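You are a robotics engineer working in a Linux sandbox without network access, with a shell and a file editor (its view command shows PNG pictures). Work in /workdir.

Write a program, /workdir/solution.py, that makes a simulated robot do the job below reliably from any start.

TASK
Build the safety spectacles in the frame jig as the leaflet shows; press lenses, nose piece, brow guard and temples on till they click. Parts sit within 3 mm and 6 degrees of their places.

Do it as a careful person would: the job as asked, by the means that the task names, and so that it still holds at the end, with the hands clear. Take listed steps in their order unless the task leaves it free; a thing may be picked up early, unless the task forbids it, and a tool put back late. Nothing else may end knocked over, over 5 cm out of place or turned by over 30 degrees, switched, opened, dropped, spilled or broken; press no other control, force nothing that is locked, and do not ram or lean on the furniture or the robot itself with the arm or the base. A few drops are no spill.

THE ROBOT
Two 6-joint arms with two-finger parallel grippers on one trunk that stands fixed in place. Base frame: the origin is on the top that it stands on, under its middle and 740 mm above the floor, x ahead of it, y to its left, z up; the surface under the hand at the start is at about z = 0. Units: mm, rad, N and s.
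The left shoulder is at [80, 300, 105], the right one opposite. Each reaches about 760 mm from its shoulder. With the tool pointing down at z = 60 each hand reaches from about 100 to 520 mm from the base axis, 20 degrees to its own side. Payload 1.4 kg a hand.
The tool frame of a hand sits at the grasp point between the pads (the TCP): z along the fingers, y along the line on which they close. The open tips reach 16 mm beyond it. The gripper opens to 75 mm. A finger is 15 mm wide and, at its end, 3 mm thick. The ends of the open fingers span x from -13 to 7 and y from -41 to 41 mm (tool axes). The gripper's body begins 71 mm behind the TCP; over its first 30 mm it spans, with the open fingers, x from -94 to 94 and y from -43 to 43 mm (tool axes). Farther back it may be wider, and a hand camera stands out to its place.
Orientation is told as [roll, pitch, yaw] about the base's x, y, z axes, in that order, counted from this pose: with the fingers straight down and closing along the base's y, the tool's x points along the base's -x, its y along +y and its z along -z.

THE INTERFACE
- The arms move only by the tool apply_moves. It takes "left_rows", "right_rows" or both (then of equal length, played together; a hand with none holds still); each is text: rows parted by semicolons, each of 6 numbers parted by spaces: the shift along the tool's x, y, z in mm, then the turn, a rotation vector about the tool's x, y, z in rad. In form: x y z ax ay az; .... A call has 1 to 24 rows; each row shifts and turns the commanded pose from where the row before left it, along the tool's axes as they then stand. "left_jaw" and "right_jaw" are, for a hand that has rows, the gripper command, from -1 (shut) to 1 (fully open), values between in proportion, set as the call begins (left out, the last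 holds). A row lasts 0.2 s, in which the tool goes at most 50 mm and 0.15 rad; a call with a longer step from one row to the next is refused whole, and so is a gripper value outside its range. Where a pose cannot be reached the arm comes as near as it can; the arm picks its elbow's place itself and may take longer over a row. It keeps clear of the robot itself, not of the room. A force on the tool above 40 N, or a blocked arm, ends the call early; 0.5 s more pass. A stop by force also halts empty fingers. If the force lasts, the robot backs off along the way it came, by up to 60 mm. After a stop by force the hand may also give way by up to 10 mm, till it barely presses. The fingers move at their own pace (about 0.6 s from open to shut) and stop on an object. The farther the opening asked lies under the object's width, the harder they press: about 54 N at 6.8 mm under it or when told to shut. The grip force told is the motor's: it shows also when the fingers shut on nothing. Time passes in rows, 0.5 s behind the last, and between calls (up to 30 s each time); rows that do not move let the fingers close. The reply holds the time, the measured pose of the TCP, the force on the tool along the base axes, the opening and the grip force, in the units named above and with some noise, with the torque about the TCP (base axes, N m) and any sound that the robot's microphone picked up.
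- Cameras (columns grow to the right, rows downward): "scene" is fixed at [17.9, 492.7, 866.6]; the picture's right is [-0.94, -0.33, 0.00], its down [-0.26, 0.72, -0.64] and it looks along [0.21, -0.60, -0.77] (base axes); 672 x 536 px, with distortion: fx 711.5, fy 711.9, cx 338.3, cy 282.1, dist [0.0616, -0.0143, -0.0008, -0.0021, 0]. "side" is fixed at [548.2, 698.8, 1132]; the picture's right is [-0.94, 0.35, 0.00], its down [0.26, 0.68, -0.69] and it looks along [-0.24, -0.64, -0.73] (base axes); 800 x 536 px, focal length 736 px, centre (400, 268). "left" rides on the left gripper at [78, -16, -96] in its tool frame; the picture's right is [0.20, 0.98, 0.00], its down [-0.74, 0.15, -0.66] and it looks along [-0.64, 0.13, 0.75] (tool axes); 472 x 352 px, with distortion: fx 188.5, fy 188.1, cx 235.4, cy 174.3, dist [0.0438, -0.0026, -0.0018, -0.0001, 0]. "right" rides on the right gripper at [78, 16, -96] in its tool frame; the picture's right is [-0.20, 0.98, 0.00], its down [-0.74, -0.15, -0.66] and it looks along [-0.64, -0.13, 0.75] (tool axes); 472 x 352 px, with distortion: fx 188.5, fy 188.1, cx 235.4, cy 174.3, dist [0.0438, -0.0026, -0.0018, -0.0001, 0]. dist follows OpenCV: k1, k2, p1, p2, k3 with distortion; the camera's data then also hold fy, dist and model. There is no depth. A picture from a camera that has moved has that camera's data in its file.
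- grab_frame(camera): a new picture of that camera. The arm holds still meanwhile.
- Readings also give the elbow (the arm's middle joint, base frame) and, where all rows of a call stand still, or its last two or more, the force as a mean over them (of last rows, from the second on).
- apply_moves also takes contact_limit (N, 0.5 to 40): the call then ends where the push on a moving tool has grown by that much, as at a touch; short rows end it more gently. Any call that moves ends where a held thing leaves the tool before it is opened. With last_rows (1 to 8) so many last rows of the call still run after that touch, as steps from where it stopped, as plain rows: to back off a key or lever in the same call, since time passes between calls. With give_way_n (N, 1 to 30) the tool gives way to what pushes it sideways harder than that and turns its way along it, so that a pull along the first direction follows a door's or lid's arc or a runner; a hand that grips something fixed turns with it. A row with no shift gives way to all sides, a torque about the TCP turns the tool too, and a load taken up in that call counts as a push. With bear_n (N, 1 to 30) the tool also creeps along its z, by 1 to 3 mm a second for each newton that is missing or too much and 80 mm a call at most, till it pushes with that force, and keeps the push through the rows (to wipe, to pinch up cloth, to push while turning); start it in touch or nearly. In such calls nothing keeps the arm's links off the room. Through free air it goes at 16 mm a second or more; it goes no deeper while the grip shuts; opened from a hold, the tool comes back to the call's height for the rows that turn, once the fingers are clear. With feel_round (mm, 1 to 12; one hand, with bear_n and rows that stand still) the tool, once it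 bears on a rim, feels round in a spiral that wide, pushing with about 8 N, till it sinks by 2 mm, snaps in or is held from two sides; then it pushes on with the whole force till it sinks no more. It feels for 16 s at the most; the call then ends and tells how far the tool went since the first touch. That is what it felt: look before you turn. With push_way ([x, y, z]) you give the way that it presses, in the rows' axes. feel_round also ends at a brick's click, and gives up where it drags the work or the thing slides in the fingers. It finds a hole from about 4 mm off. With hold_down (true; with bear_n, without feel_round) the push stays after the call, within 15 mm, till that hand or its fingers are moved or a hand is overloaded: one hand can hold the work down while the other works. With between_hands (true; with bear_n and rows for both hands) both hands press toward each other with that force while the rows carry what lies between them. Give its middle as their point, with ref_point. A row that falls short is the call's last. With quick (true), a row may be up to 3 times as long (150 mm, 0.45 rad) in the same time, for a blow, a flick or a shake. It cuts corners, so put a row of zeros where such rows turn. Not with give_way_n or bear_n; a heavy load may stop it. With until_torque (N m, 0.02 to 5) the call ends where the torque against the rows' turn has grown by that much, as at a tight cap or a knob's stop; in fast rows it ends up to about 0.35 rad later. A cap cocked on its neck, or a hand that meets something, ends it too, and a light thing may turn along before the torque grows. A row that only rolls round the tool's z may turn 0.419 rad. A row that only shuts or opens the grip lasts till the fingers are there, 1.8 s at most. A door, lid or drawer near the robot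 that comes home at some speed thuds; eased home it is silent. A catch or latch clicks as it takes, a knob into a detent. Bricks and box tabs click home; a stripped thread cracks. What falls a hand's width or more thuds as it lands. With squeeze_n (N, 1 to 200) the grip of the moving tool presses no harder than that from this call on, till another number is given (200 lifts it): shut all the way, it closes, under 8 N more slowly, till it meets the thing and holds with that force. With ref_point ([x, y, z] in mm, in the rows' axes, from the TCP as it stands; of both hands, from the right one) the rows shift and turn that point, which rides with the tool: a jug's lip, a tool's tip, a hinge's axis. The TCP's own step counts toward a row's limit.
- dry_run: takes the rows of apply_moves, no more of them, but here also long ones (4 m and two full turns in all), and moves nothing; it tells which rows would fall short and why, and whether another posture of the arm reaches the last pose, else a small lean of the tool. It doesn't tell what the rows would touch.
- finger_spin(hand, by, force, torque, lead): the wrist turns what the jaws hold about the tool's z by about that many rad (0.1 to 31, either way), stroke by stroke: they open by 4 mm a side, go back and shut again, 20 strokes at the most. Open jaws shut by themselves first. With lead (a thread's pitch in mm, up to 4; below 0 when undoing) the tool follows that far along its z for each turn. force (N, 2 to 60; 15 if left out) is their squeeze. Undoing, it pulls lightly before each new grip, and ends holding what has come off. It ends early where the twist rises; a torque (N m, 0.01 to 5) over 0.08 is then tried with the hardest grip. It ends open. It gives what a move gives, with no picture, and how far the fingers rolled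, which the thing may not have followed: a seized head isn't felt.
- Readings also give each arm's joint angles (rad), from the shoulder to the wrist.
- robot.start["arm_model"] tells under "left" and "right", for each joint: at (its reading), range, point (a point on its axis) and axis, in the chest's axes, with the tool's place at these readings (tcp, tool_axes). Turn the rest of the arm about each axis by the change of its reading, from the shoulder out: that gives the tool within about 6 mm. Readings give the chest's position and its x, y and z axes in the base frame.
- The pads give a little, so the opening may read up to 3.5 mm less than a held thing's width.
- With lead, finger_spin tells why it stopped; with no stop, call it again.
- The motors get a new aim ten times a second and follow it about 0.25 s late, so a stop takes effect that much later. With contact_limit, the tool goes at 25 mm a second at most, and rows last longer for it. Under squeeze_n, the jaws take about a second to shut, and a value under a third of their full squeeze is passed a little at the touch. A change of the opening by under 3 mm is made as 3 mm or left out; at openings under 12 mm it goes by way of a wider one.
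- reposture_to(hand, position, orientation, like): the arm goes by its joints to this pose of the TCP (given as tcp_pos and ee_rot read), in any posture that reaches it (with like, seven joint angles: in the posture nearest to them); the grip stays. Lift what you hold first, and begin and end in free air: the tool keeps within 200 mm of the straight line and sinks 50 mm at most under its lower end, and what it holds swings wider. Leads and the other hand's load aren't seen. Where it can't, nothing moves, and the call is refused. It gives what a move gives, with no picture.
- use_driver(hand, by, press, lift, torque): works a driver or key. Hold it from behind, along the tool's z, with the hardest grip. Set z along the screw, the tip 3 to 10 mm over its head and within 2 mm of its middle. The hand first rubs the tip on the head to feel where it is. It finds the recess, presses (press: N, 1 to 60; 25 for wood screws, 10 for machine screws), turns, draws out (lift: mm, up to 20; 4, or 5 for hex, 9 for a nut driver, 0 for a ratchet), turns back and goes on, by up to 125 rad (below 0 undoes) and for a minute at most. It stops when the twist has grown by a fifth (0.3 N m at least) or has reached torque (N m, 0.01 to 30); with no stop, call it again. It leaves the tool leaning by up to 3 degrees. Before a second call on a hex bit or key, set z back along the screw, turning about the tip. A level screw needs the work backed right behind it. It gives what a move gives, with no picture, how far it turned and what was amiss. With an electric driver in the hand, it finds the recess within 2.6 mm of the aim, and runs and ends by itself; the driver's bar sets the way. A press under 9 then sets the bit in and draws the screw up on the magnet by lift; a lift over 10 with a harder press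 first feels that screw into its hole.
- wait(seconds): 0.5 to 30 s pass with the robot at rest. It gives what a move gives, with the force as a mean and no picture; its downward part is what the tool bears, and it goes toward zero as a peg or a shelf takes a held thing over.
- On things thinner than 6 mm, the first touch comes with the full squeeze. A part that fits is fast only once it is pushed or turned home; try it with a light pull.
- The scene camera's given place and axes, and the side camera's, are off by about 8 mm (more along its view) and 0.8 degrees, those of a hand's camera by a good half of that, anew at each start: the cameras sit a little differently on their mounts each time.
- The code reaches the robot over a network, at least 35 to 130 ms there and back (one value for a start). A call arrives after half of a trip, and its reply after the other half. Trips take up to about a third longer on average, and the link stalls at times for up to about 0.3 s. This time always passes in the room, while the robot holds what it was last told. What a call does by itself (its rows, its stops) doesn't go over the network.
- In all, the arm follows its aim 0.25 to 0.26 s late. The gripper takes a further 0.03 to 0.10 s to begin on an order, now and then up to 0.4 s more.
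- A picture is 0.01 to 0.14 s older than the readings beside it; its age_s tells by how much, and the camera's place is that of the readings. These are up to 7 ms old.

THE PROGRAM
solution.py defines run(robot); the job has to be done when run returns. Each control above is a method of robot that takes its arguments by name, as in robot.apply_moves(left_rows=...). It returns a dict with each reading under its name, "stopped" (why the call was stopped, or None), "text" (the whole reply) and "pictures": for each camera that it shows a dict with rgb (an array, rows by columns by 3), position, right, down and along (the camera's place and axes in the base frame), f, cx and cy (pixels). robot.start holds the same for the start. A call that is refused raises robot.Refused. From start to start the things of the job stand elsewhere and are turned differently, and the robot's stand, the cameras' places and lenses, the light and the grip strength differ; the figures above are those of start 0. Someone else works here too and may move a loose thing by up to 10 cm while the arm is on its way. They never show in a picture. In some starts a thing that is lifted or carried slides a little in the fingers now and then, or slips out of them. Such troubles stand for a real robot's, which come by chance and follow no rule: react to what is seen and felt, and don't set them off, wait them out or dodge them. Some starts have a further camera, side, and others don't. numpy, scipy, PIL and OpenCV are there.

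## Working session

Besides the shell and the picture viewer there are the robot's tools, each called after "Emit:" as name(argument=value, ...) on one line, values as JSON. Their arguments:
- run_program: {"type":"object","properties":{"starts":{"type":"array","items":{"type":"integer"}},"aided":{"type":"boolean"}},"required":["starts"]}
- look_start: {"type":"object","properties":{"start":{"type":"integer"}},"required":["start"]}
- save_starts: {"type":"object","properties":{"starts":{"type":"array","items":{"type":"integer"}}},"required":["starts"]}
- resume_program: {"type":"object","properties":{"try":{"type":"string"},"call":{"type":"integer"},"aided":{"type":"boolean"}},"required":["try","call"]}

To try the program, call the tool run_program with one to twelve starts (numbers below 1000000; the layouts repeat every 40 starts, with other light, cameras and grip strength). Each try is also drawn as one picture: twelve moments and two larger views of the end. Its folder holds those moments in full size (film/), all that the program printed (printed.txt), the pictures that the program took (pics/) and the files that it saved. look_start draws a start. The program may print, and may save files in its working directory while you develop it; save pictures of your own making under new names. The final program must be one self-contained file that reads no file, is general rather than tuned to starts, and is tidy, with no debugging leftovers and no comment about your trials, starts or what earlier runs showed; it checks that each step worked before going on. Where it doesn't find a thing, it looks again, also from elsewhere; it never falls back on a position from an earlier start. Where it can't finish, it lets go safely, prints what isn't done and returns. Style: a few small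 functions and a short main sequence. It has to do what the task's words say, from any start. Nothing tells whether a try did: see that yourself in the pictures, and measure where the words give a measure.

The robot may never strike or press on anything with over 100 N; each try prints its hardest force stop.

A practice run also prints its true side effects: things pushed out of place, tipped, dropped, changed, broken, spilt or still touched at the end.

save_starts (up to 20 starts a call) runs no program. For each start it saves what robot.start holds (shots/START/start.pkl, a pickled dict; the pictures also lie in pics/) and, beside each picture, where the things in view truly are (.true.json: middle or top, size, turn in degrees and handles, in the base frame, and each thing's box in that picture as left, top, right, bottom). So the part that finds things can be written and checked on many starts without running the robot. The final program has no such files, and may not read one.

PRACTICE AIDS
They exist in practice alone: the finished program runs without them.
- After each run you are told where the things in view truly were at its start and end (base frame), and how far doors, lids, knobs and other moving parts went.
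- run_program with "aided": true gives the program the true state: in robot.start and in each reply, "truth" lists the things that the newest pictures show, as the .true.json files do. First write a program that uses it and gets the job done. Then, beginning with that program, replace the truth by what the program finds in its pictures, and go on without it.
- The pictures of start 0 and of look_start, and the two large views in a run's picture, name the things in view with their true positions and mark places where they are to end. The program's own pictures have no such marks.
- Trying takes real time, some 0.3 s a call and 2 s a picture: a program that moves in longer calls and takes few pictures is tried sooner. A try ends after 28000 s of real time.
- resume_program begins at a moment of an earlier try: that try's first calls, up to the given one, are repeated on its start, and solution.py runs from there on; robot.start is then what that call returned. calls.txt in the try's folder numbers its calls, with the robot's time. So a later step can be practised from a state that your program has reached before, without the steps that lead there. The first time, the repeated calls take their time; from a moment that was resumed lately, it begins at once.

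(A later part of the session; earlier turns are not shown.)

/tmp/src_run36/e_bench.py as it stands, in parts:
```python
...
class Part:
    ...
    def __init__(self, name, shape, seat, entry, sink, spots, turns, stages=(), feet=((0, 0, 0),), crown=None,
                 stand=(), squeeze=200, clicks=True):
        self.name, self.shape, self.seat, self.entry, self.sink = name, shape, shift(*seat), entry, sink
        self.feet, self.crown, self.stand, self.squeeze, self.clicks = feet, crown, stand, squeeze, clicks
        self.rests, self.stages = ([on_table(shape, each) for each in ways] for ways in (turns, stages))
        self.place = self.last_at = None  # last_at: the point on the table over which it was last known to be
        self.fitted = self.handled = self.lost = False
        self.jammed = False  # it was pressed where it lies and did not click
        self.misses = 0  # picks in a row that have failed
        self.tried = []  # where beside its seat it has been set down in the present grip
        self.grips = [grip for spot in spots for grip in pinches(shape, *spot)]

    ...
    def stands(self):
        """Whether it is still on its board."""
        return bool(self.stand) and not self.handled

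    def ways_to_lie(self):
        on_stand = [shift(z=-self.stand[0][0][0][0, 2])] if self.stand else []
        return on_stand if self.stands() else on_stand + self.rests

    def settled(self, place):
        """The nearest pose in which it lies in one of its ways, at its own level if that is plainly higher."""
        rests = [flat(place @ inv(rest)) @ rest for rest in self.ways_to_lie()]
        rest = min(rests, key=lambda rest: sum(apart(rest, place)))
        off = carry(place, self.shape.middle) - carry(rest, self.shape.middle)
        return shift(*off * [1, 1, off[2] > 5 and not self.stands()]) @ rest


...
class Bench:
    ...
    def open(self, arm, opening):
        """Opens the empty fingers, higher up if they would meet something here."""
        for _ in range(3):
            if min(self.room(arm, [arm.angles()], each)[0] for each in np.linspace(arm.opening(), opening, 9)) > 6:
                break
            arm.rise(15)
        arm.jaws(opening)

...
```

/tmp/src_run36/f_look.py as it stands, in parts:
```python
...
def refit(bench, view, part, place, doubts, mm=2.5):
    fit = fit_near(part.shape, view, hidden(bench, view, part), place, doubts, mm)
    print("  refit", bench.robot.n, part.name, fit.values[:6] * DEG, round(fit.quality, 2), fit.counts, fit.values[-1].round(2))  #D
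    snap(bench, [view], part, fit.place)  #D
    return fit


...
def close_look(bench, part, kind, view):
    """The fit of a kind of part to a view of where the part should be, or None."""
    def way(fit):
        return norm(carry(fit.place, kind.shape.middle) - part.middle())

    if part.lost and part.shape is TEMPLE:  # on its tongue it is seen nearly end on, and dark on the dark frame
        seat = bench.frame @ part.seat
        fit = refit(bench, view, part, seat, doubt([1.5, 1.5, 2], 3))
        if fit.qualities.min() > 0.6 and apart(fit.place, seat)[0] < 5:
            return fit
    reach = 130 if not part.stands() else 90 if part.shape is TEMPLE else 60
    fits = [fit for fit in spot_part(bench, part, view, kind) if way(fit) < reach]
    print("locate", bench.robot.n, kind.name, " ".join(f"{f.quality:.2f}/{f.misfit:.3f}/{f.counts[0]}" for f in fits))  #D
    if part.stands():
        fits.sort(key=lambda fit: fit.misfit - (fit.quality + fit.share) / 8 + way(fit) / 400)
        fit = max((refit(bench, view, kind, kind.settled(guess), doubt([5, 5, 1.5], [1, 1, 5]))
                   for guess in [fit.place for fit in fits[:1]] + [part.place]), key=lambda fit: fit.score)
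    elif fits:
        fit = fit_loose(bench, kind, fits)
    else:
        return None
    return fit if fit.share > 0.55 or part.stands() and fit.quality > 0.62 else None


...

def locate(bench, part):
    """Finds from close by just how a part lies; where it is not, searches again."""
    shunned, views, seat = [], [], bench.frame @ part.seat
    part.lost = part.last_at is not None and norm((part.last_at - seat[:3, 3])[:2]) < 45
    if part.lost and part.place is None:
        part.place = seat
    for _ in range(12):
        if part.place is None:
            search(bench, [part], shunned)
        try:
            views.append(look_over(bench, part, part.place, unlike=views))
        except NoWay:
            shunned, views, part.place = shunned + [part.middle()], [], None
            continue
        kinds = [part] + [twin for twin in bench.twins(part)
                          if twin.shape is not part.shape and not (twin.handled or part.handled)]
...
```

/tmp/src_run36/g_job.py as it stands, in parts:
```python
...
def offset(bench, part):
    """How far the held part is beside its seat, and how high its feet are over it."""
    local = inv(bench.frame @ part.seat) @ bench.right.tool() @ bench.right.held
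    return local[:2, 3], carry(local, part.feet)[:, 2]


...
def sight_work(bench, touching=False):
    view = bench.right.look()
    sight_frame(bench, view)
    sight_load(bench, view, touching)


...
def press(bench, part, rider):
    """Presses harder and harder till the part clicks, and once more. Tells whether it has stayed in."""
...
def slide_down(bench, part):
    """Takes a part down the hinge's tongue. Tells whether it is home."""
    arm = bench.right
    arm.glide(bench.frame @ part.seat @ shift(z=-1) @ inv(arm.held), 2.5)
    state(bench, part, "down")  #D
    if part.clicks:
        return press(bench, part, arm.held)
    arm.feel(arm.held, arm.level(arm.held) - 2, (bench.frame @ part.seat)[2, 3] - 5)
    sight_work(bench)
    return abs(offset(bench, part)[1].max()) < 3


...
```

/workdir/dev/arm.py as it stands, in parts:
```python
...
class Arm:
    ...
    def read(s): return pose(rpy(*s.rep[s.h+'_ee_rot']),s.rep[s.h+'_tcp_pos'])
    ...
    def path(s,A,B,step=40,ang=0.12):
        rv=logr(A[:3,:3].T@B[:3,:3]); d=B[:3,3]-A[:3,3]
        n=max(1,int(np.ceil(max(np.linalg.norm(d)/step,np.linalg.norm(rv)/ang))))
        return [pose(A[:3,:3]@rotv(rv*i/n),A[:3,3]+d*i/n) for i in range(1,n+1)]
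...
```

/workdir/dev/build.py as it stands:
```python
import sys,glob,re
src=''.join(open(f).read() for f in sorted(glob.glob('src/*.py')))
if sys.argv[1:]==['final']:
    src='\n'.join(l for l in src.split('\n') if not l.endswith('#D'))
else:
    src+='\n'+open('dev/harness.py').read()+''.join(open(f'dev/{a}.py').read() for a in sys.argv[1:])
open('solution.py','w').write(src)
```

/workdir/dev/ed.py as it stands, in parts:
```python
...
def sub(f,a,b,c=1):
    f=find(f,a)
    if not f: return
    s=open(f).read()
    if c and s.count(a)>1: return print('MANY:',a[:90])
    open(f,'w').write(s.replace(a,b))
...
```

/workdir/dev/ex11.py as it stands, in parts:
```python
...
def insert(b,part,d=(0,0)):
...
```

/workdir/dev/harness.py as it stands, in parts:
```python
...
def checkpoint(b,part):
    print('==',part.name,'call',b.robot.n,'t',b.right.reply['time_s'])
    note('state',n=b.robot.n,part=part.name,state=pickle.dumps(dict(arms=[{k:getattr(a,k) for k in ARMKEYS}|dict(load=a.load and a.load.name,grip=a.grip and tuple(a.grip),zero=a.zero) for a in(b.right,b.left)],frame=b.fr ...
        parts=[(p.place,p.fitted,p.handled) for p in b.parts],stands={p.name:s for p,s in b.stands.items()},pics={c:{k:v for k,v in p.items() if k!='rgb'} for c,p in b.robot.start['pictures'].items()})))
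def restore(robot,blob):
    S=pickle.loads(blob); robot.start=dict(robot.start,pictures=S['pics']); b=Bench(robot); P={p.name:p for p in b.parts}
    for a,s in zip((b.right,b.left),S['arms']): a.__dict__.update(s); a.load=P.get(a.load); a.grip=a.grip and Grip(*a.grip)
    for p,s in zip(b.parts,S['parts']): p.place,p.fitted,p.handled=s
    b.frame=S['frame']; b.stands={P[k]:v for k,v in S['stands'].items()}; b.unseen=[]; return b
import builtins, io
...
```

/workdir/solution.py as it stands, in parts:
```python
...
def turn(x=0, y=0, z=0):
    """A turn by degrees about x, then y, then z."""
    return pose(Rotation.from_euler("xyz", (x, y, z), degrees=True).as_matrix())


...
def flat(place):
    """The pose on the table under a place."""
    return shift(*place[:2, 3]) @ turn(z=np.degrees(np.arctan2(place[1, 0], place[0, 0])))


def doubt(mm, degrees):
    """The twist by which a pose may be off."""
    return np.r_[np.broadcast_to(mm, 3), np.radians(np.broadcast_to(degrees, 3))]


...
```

```bash
cd /workdir; cat > /tmp/e.py <<'EOF'
import sys; sys.path.insert(0,'dev')
from ed import *
sub('src/e_bench.py','''        self.fitted = self.handled = self.lost = False
''','''        self.heading = None  # how it is turned on its board, where the board tells that better than its outline
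        self.fitted = self.handled = self.lost = False
''')
sub('src/e_bench.py','''        rests = [flat(place @ inv(rest)) @ rest for rest in self.ways_to_lie()]
''','''        free = self.heading is None or not self.stands()
        rests = [(flat(place @ inv(rest)) if free else self.heading) @ rest for rest in self.ways_to_lie()]
''')
sub('src/f_look.py','''        fit = max((refit(bench, view, kind, kind.settled(guess), doubt([5, 5, 1.5], [1, 1, 5]))
''','''        doubts = doubt([5, 5, 1.5], [1, 1, 5] if kind.heading is None else [2.5, 2.5, 2])
        fit = max((refit(bench, view, kind, kind.settled(guess), doubts)
''')
sub('src/g_job.py','''        locate(bench, part)


def learn_left_arm''','''        locate(bench, part)
    row = sorted((part.place[:2, 3] for part in bench.parts[4:] if part.stands()), key=lambda point: point[0])
    for temple in (first, second) if len(row) > 2 else ():  # they face along the row of pegs
        x, y = (row[-1] - row[0]) * np.sign((row[-1] - row[0]) @ temple.place[:2, 1])
        temple.heading = turn(z=np.degrees(np.arctan2(-x, y)))


def learn_left_arm''')
sub('src/g_job.py','''    if part.clicks:
        return press(bench, part, arm.held)
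''','''    if offset(bench, part)[1].min() > 6.5:  # it has only met the tongue's top, and sits higher than it seemed
        sight_work(bench, True)
        return False
    if part.clicks:
        return press(bench, part, arm.held)
''')
EOF
python /tmp/e.py; sed -i 's/parts=\[(p.place,p.fitted,p.handled) for p in b.parts\]/parts=[(p.place,p.fitted,p.handled) for p in b.parts],heads=[p.heading for p in b.parts]/' dev/harness.py; python - <<'EOF'
s=open('/workdir/dev/harness.py').read()
s=s.replace("    b.frame=S['frame'];","    for p,h in zip(b.parts,S.get('heads',[])): p.heading=h\n    b.frame=S['frame'];")
open('/workdir/dev/harness.py','w').write(s)
EOF
python dev/build.py final; awk 'length>120' solution.py; python -c "import solution"; cat src/c_vision.py
```

```text
# ---------------------------------------------------------------- vision

FINE = 4  # masks are drawn this many times finer than the picture
BLUR = 0.4  # pixels by which an outline may seem to swell


def camera_pose(picture):
    axes = Rotation.from_matrix(np.c_[picture["right"], picture["down"], picture["along"]])
    return pose(axes.as_matrix(), picture["position"])


def peek(mask, spots):
    columns, rows = np.round(spots).astype(int).T
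    return mask[np.clip(rows, 0, mask.shape[0] - 1), np.clip(columns, 0, mask.shape[1] - 1)] > 0


def across(steps):
    return steps[:, ::-1] * [1, -1] / np.maximum(norm(steps, axis=1), 1e-9)[:, None]


class View:
    """A picture and the pose of its camera."""

    def __init__(self, picture, camera):
        self.camera = camera
        self.rgb = picture["rgb"].astype(np.float32)
        bright = self.rgb[self.rgb.min(-1) >= np.percentile(self.rgb.min(-1), 75)]
        self.rgb *= 195 / np.median(bright, 0)
        self.size = np.array(self.rgb.shape[1::-1])
        self.focal = np.array([picture["f"], picture.get("fy", picture["f"])])
        self.centre = np.array([picture["cx"], picture["cy"]])
        self.lens = np.array(picture.get("dist", np.zeros(5)), float)

    def pixels(self, local):
        k1, k2, p1, p2, k3 = self.lens
        x, y = (local[:, :2] / np.maximum(local[:, 2:], 1)).T
        r = np.minimum(x * x + y * y, 6)
        gain = 1 + r * (k1 + r * (k2 + r * k3))
        return self.centre + self.focal * np.c_[x * gain + 2 * p1 * x * y + p2 * (r + 2 * x * x),
                                                y * gain + 2 * p2 * x * y + p1 * (r + 2 * y * y)]

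    def project(self, points):
        return self.pixels(carry(inv(self.camera), points))

    def rays(self, pixels):
        camera = np.array([[self.focal[0], 0, self.centre[0]], [0, self.focal[1], self.centre[1]], [0, 0, 1]])
        flat = cv2.undistortPoints(np.array(pixels, float).reshape(-1, 1, 2), camera, self.lens)[:, 0]
        return np.c_[flat, np.ones(len(flat))] @ self.camera[:3, :3].T

    def ground(self, pixels, level):
        """The points at a level that pixels show."""
        rays = self.rays(pixels)
        return self.camera[:3, 3] + rays * (level - self.camera[2, 3]) / np.minimum(rays[:, 2:], -1e-3)

    def spots(self, local):
        """Where points in the camera's frame lie in a mask, which has no distortion."""
        return np.clip((local[:, :2] / np.maximum(local[:, 2:], 1) * self.focal + self.centre) * FINE, -3e4, 3e4)

    def mask(self, things):
        """The silhouette of things, each given as solids and a pose."""
        mask = np.zeros(self.size[::-1] * FINE, np.uint8)
        for solids, place in things:
            local = inv(self.camera) @ place
            for solid in solids:
                if carry(local, np.vstack(solid[0]))[:, 2].min() < 5:
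                    continue
                pairs = [[np.round(8 * self.spots(carry(local, loop))).astype(np.int32) for loop in pair]
                         for pair in solid]
                for loops in zip(*pairs):
                    cv2.fillPoly(mask, loops, 1, shift=3)
                for a, b in pairs:
                    for wall in np.stack([a, np.roll(a, -1, 0), np.roll(b, -1, 0), b], 1):
                        cv2.fillConvexPoly(mask, wall, 1, shift=3)
        return mask

    def outline(self, shape, place, hidden):
        """The shape's points that lie on its visible outline, their pixels and their outward normals."""
        local = inv(self.camera) @ place
        points, ahead = carry(local, shape.points), carry(local, shape.points + 0.1 * shape.directions)
        mask, spots, pixels = self.mask([(shape.solids, place)]), self.spots(points), self.pixels(points)
        steps = self.spots(ahead) - spots
        outward = np.where(peek(mask, spots + 1.7 * across(steps)), -1, 1)[:, None]
        normals = across(steps) * outward
        keep = (points[:, 2] > 10) & (pixels > 4).all(1) & (pixels < self.size - 5).all(1)
        keep &= norm(steps, axis=1) * points[:, 2] > 0.03 * FINE * self.focal[0]
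        for reach in (-FINE, -1.7, 1.7, 2 * FINE):
            keep &= peek(mask, spots + reach * normals) == (reach < 0)
        for reach in (-2, 0, 2.5):
            keep &= ~peek(hidden, spots + reach * FINE * normals)
        return shape.points[keep], pixels[keep], (across(self.pixels(ahead) - pixels) * outward)[keep]

    def straightened(self):
        """The picture as masks are laid out."""
        flat = (np.mgrid[:self.size[0], :self.size[1]].T.reshape(-1, 2) - self.centre) / self.focal
        return self.colours(self.pixels(np.c_[flat, np.ones(len(flat))]).reshape(*self.size[::-1], 2))

    def colours(self, pixels):
        pixels = pixels.astype(np.float32)
        return cv2.remap(self.rgb, pixels[..., 0], pixels[..., 1], cv2.INTER_LINEAR, borderMode=cv2.BORDER_REPLICATE)

    def edges(self, tone, pixels, normals, reach):
        """Along each normal, the pixel where the thing's colour ends, and how clear that edge is."""
        if not len(pixels):
            return pixels, np.zeros(0)
        offsets = np.arange(-2 * reach - 5, 2 * reach + 6) / 2
        lines = pixels[:, None] + offsets[:, None] * normals[:, None]
        colours = sum(self.colours(lines + side * across(normals)[:, None]) for side in (-0.7, 0, 0.7)) / 3
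        likeness, slope = tone(*tints(colours)), norm(colours[:, 2:] - colours[:, :-2], axis=2)
        slope = (slope[:, :-2] + 2 * slope[:, 1:-1] + slope[:, 2:]) / 4
        before, here, after, offsets = slope[:, 2:-4], slope[:, 3:-3], slope[:, 4:-2], offsets[5:-5]
        clear = np.clip(likeness[:, 2:-8] - likeness[:, 8:-2], 0, 1) * np.minimum(here / 15, 1)
        clear *= (here >= before) & (here >= after)
        best = np.arange(len(pixels)), np.argmax(clear * np.sqrt(here) * np.exp(-0.7 * (offsets / reach) ** 2), 1)
        bend = np.minimum(before[best] - 2 * here[best] + after[best], -1e-6)
        offset = offsets[best[1]] + np.clip((before[best] - after[best]) / bend, -1, 1) / 4
        return pixels + offset[:, None] * normals, clear[best]


# hidden masks what covers the shape in the view; where gives the shape's pose for the values of a fit
Sight = namedtuple("Sight", "shape view hidden where")


def sights_of(shape, view, hidden, where):
    return [Sight(each, view, hidden, where) for each in shape.shown(where(np.zeros(12)), view)]


class Fit:
    """The values, zero within their doubts, that lay the outlines of shapes on the edges in views.

    felt gives a further miss for the values. place is the first shape's pose; for each sight, counts holds how many
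    points of the outline were found, and qualities their share.
    """

    def __init__(self, sights, doubts, reaches=(6, 4, 2, 2), start=(), felt=lambda values: 0):
        self.sights, self.felt = sights, felt
        self.doubts = np.r_[doubts, [BLUR] * len(sights)]
        self.values = np.r_[start, np.zeros(len(self.doubts) - len(start))]
        for reach in reaches:
            self.matches = []
            for shape, view, hidden, where in sights:
                points, pixels, normals = view.outline(shape, where(self.values), hidden)
                self.matches.append((points, normals, *view.edges(shape.paint.tone, pixels, normals, reach)))
            for scale in (reach / 2, reach / 3, reach / 4):
                self.improve(scale)
        found = [(np.abs(misses) < 0.8) & (match[-1] > 0.08) for misses, match in zip(self.misses(), self.matches)]
        self.counts = np.array([each.sum() for each in found])
        self.qualities = self.counts / [max(len(each), 12) for each in found]
        self.share = self.counts.sum() / max(sum(map(len, found)), 12)
        self.place, self.quality = sights[0].where(self.values), self.qualities[0]
        self.score = self.counts @ self.qualities

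    def misses(self, step=0):
        values = self.values + step
        swells = values[-len(self.sights):]
        return [((sight.view.project(carry(sight.where(values), points)) - edges) * normals).sum(1) + swell
                for sight, (points, normals, edges, _), swell in zip(self.sights, self.matches, swells)]

    def improve(self, scale):
        steps = np.vstack([0 * self.doubts, np.diag(self.doubts) / 1000])
        misses, *moved = (np.concatenate([*self.misses(step), [self.felt(self.values + step)]]) for step in steps)
        slopes, clear = (moved - misses) * 1000, np.concatenate([match[-1] for match in self.matches])
        weights = np.minimum(3 * clear, 1) * (clear > 0.08) / (1 + (misses[:-1] / scale) ** 2) ** 2 / max(scale, 1) ** 2
        weighted = slopes * np.r_[weights, 1]
        pull = weighted @ misses + self.values / self.doubts
        self.values = self.values - self.doubts * np.linalg.solve(weighted @ slopes.T + np.eye(len(pull)), pull)


def around(mm):
    return np.vstack([np.zeros(3), mm * np.eye(3), -mm * np.eye(3)])


def best_fit(sights, doubts, starts, **options):
    """The best of the fits that begin at several values."""
    rough = max((Fit(sights, doubts, (10, 6, 3), start, **options) for start in starts), key=lambda fit: fit.score)
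    return Fit(sights, doubts, (3, 2, 2), rough.values, **options)


def fit_near(shape, view, hidden, guess, doubts, mm):
    """The best fit of a shape from starts so many mm around a guess."""
    return best_fit(sights_of(shape, view, hidden, partial(twist, guess)), doubts, around(mm))


# A patch of paint: pixels on its rim, their span, the ray through its middle, and each pixel's distance from the paint.
Patch = namedtuple("Patch", "view hidden rim span ray distance")


def bulk(mask, width):
    """A mask without its small holes and without strips narrower than so many pixels."""
    loops = cv2.findContours(mask, cv2.RETR_LIST, cv2.CHAIN_APPROX_SIMPLE)[0]
    for loop in (loop for loop in loops if cv2.contourArea(loop) < 4 * width ** 2):
        cv2.fillPoly(mask, [loop], 1)
    return cv2.morphologyEx(mask, cv2.MORPH_OPEN, cv2.getStructuringElement(cv2.MORPH_ELLIPSE, [int(width) | 1] * 2))


def patches(view, hidden, shape, allowed):
    """The patches over allowed ground that have a shape's paint and about its size."""
    covered = cv2.dilate(hidden[::FINE, ::FINE], np.ones((3, 3)))
    painted = shape.paint.patch(*tints(cv2.GaussianBlur(view.straightened(), (0, 0), 0.7))) & (covered == 0)
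    painted = cv2.morphologyEx(painted.astype(np.uint8), cv2.MORPH_OPEN, np.ones((2, 2)))
    painted = cv2.morphologyEx(painted, cv2.MORPH_CLOSE, np.ones((4, 4)))
    if shape.paint is BLACK:
        painted = bulk(painted, 11 * view.focal[0] / view.camera[2, 3])
    rims = [rim for rim in cv2.findContours(painted, cv2.RETR_EXTERNAL, cv2.CHAIN_APPROX_NONE)[0] if len(rim) > 16]
    distance = cv2.distanceTransform(cv2.drawContours(1 - covered, rims, -1, 0, -1), cv2.DIST_L2, 3)
    for rim in (rim[:, 0] for rim in rims):
        ray = view.camera[:3, :3] @ np.r_[((rim.min(0) + rim.max(0)) / 2 - view.centre) / view.focal, 1]
        depth, span = (view.camera[2, 3] - 15) / max(-ray[2], 0.01), norm(np.ptp(rim, axis=0))
        free = rim[~peek(cv2.dilate(covered, np.ones((3, 3))), rim)]
        if (ray[2] < -0.2 and len(free) > max(10, 0.55 * len(rim))
                and 0.3 < span * depth / view.focal[0] / shape.size < 2.6
                and allowed(view.camera[:3, 3] + ray * depth)):
            yield Patch(view, hidden, free[::len(free) // 50 + 1], span, ray / norm(ray), distance)


def cloud_spots(view, points, places):
    clouds = carry(inv(view.camera) @ places, points)
    return view.spots(clouds.reshape(-1, 3)).reshape(len(places), -1, 2) / FINE


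def centred(points, places, patches):
    """The places, shifted so that the points lie amid the patches. With a single patch they keep their level."""
    places, eye, ray = places.copy(), patches[0].view.camera[:3, 3], patches[0].ray
    middles = carry(places, points).mean(1)
    places[:, :3, 3] += eye + ray * (middles[:, 2:] - eye[2]) / ray[2] - middles
    sideways = [np.eye(3) - np.outer(patch.ray, patch.ray) for patch in patches]
    for _ in range(3):
        pull = 0
        for (view, _, _, _, ray, _), side in zip(patches, sideways):
            spots, local = cloud_spots(view, points, places), carry(inv(view.camera) @ places, points).mean(1)
            off = view.spots(ray[None] @ view.camera[:3, :3] * 100) / FINE - (spots.min(1) + spots.max(1)) / 2
            pull += off * local[:, 2:] / view.focal @ view.camera[:3, :2].T @ side
        places[:, :3, 3] += pull @ inv(sum(sideways) + np.diag([0, 0, 0.02]))
    return places


def misfits(points, places, patches):
    """How badly the points match the patches at each place, as a share of their span."""
    costs = 0
    for view, _, rim, span, _, distance in patches:
        spots = cloud_spots(view, points, places)
        columns, rows = np.clip(spots, 0, view.size - 1).round().astype(int).T
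        costs += (distance[rows, columns].mean(0) + [cKDTree(each).query(rim)[0].mean() for each in spots]) / span
    return costs / len(patches)


def lay(shape, rest, patches, dice=None):
    """The misfits and places, best first, of a shape turned in a rest to match patches. With dice it may lean."""
    points = shape.shown(rest, patches[0].view)[0].points
    points = points[::len(points) // 200 + 1]
    yaws = np.linspace(0, 360, max(30, int(0.6 * shape.size)), endpoint=False)
    places = centred(points, np.array([turn(z=yaw) @ rest for yaw in yaws]), patches)
    costs = misfits(points, places, patches)
    costs += (costs > np.minimum(np.roll(costs, 1), np.roll(costs, -1))) * 0.03
    for spread in (1, 0.8, 0.6, 0.4, 0.25, 0.15) if dice else ():
        best = places[np.argsort(costs)[:8]] @ shift(*shape.middle)
        steps = dice.normal(0, spread * doubt(shape.size / 12, [22, 22, 10]), (30, 6)) * np.linspace(0, 1, 30)[:, None]
        places = np.array([twist(place, step) for place in best for step in steps]) @ shift(*-shape.middle)
        sunk = np.maximum(-2 - carry(places, points)[..., 2].min(1), 0)
        costs = misfits(points, places, patches) + sunk / shape.size / 2
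    return [(costs[k], places[k]) for k in np.argsort(costs)]


def spot(view, hidden, shape, rests, allowed):
    """Fits of a shape, lying in one of its rests, to the patches of its paint."""
    fits = []
    for patch in patches(view, hidden, shape, allowed):
        matches = sorted((match for rest in rests for match in lay(shape, rest, [patch])), key=lambda match: match[0])
        for misfit, place in (match for match in matches[:5] if match[0] < 0.25):
            fit = Fit(sights_of(shape, view, hidden, partial(twist, place)), doubt([9, 9, 4], [2, 2, 12]), (5, 3, 2, 2))
            fit.misfit, fit.patch = misfit, patch
            fits.append(fit)
    return sorted(fits, key=lambda fit: fit.misfit - (fit.quality + fit.share) / 8)
```

```bash
cd /workdir; python dev/build.py final; cp solution.py /tmp/sol_037.py; grep -n "print(" solution.py
```

```text
2167:            print(f"Setback: {trouble}.")
2186:    print("Not done: " + ", ".join(part.name for part in to_do) if to_do else "Done: all parts are home.")
```

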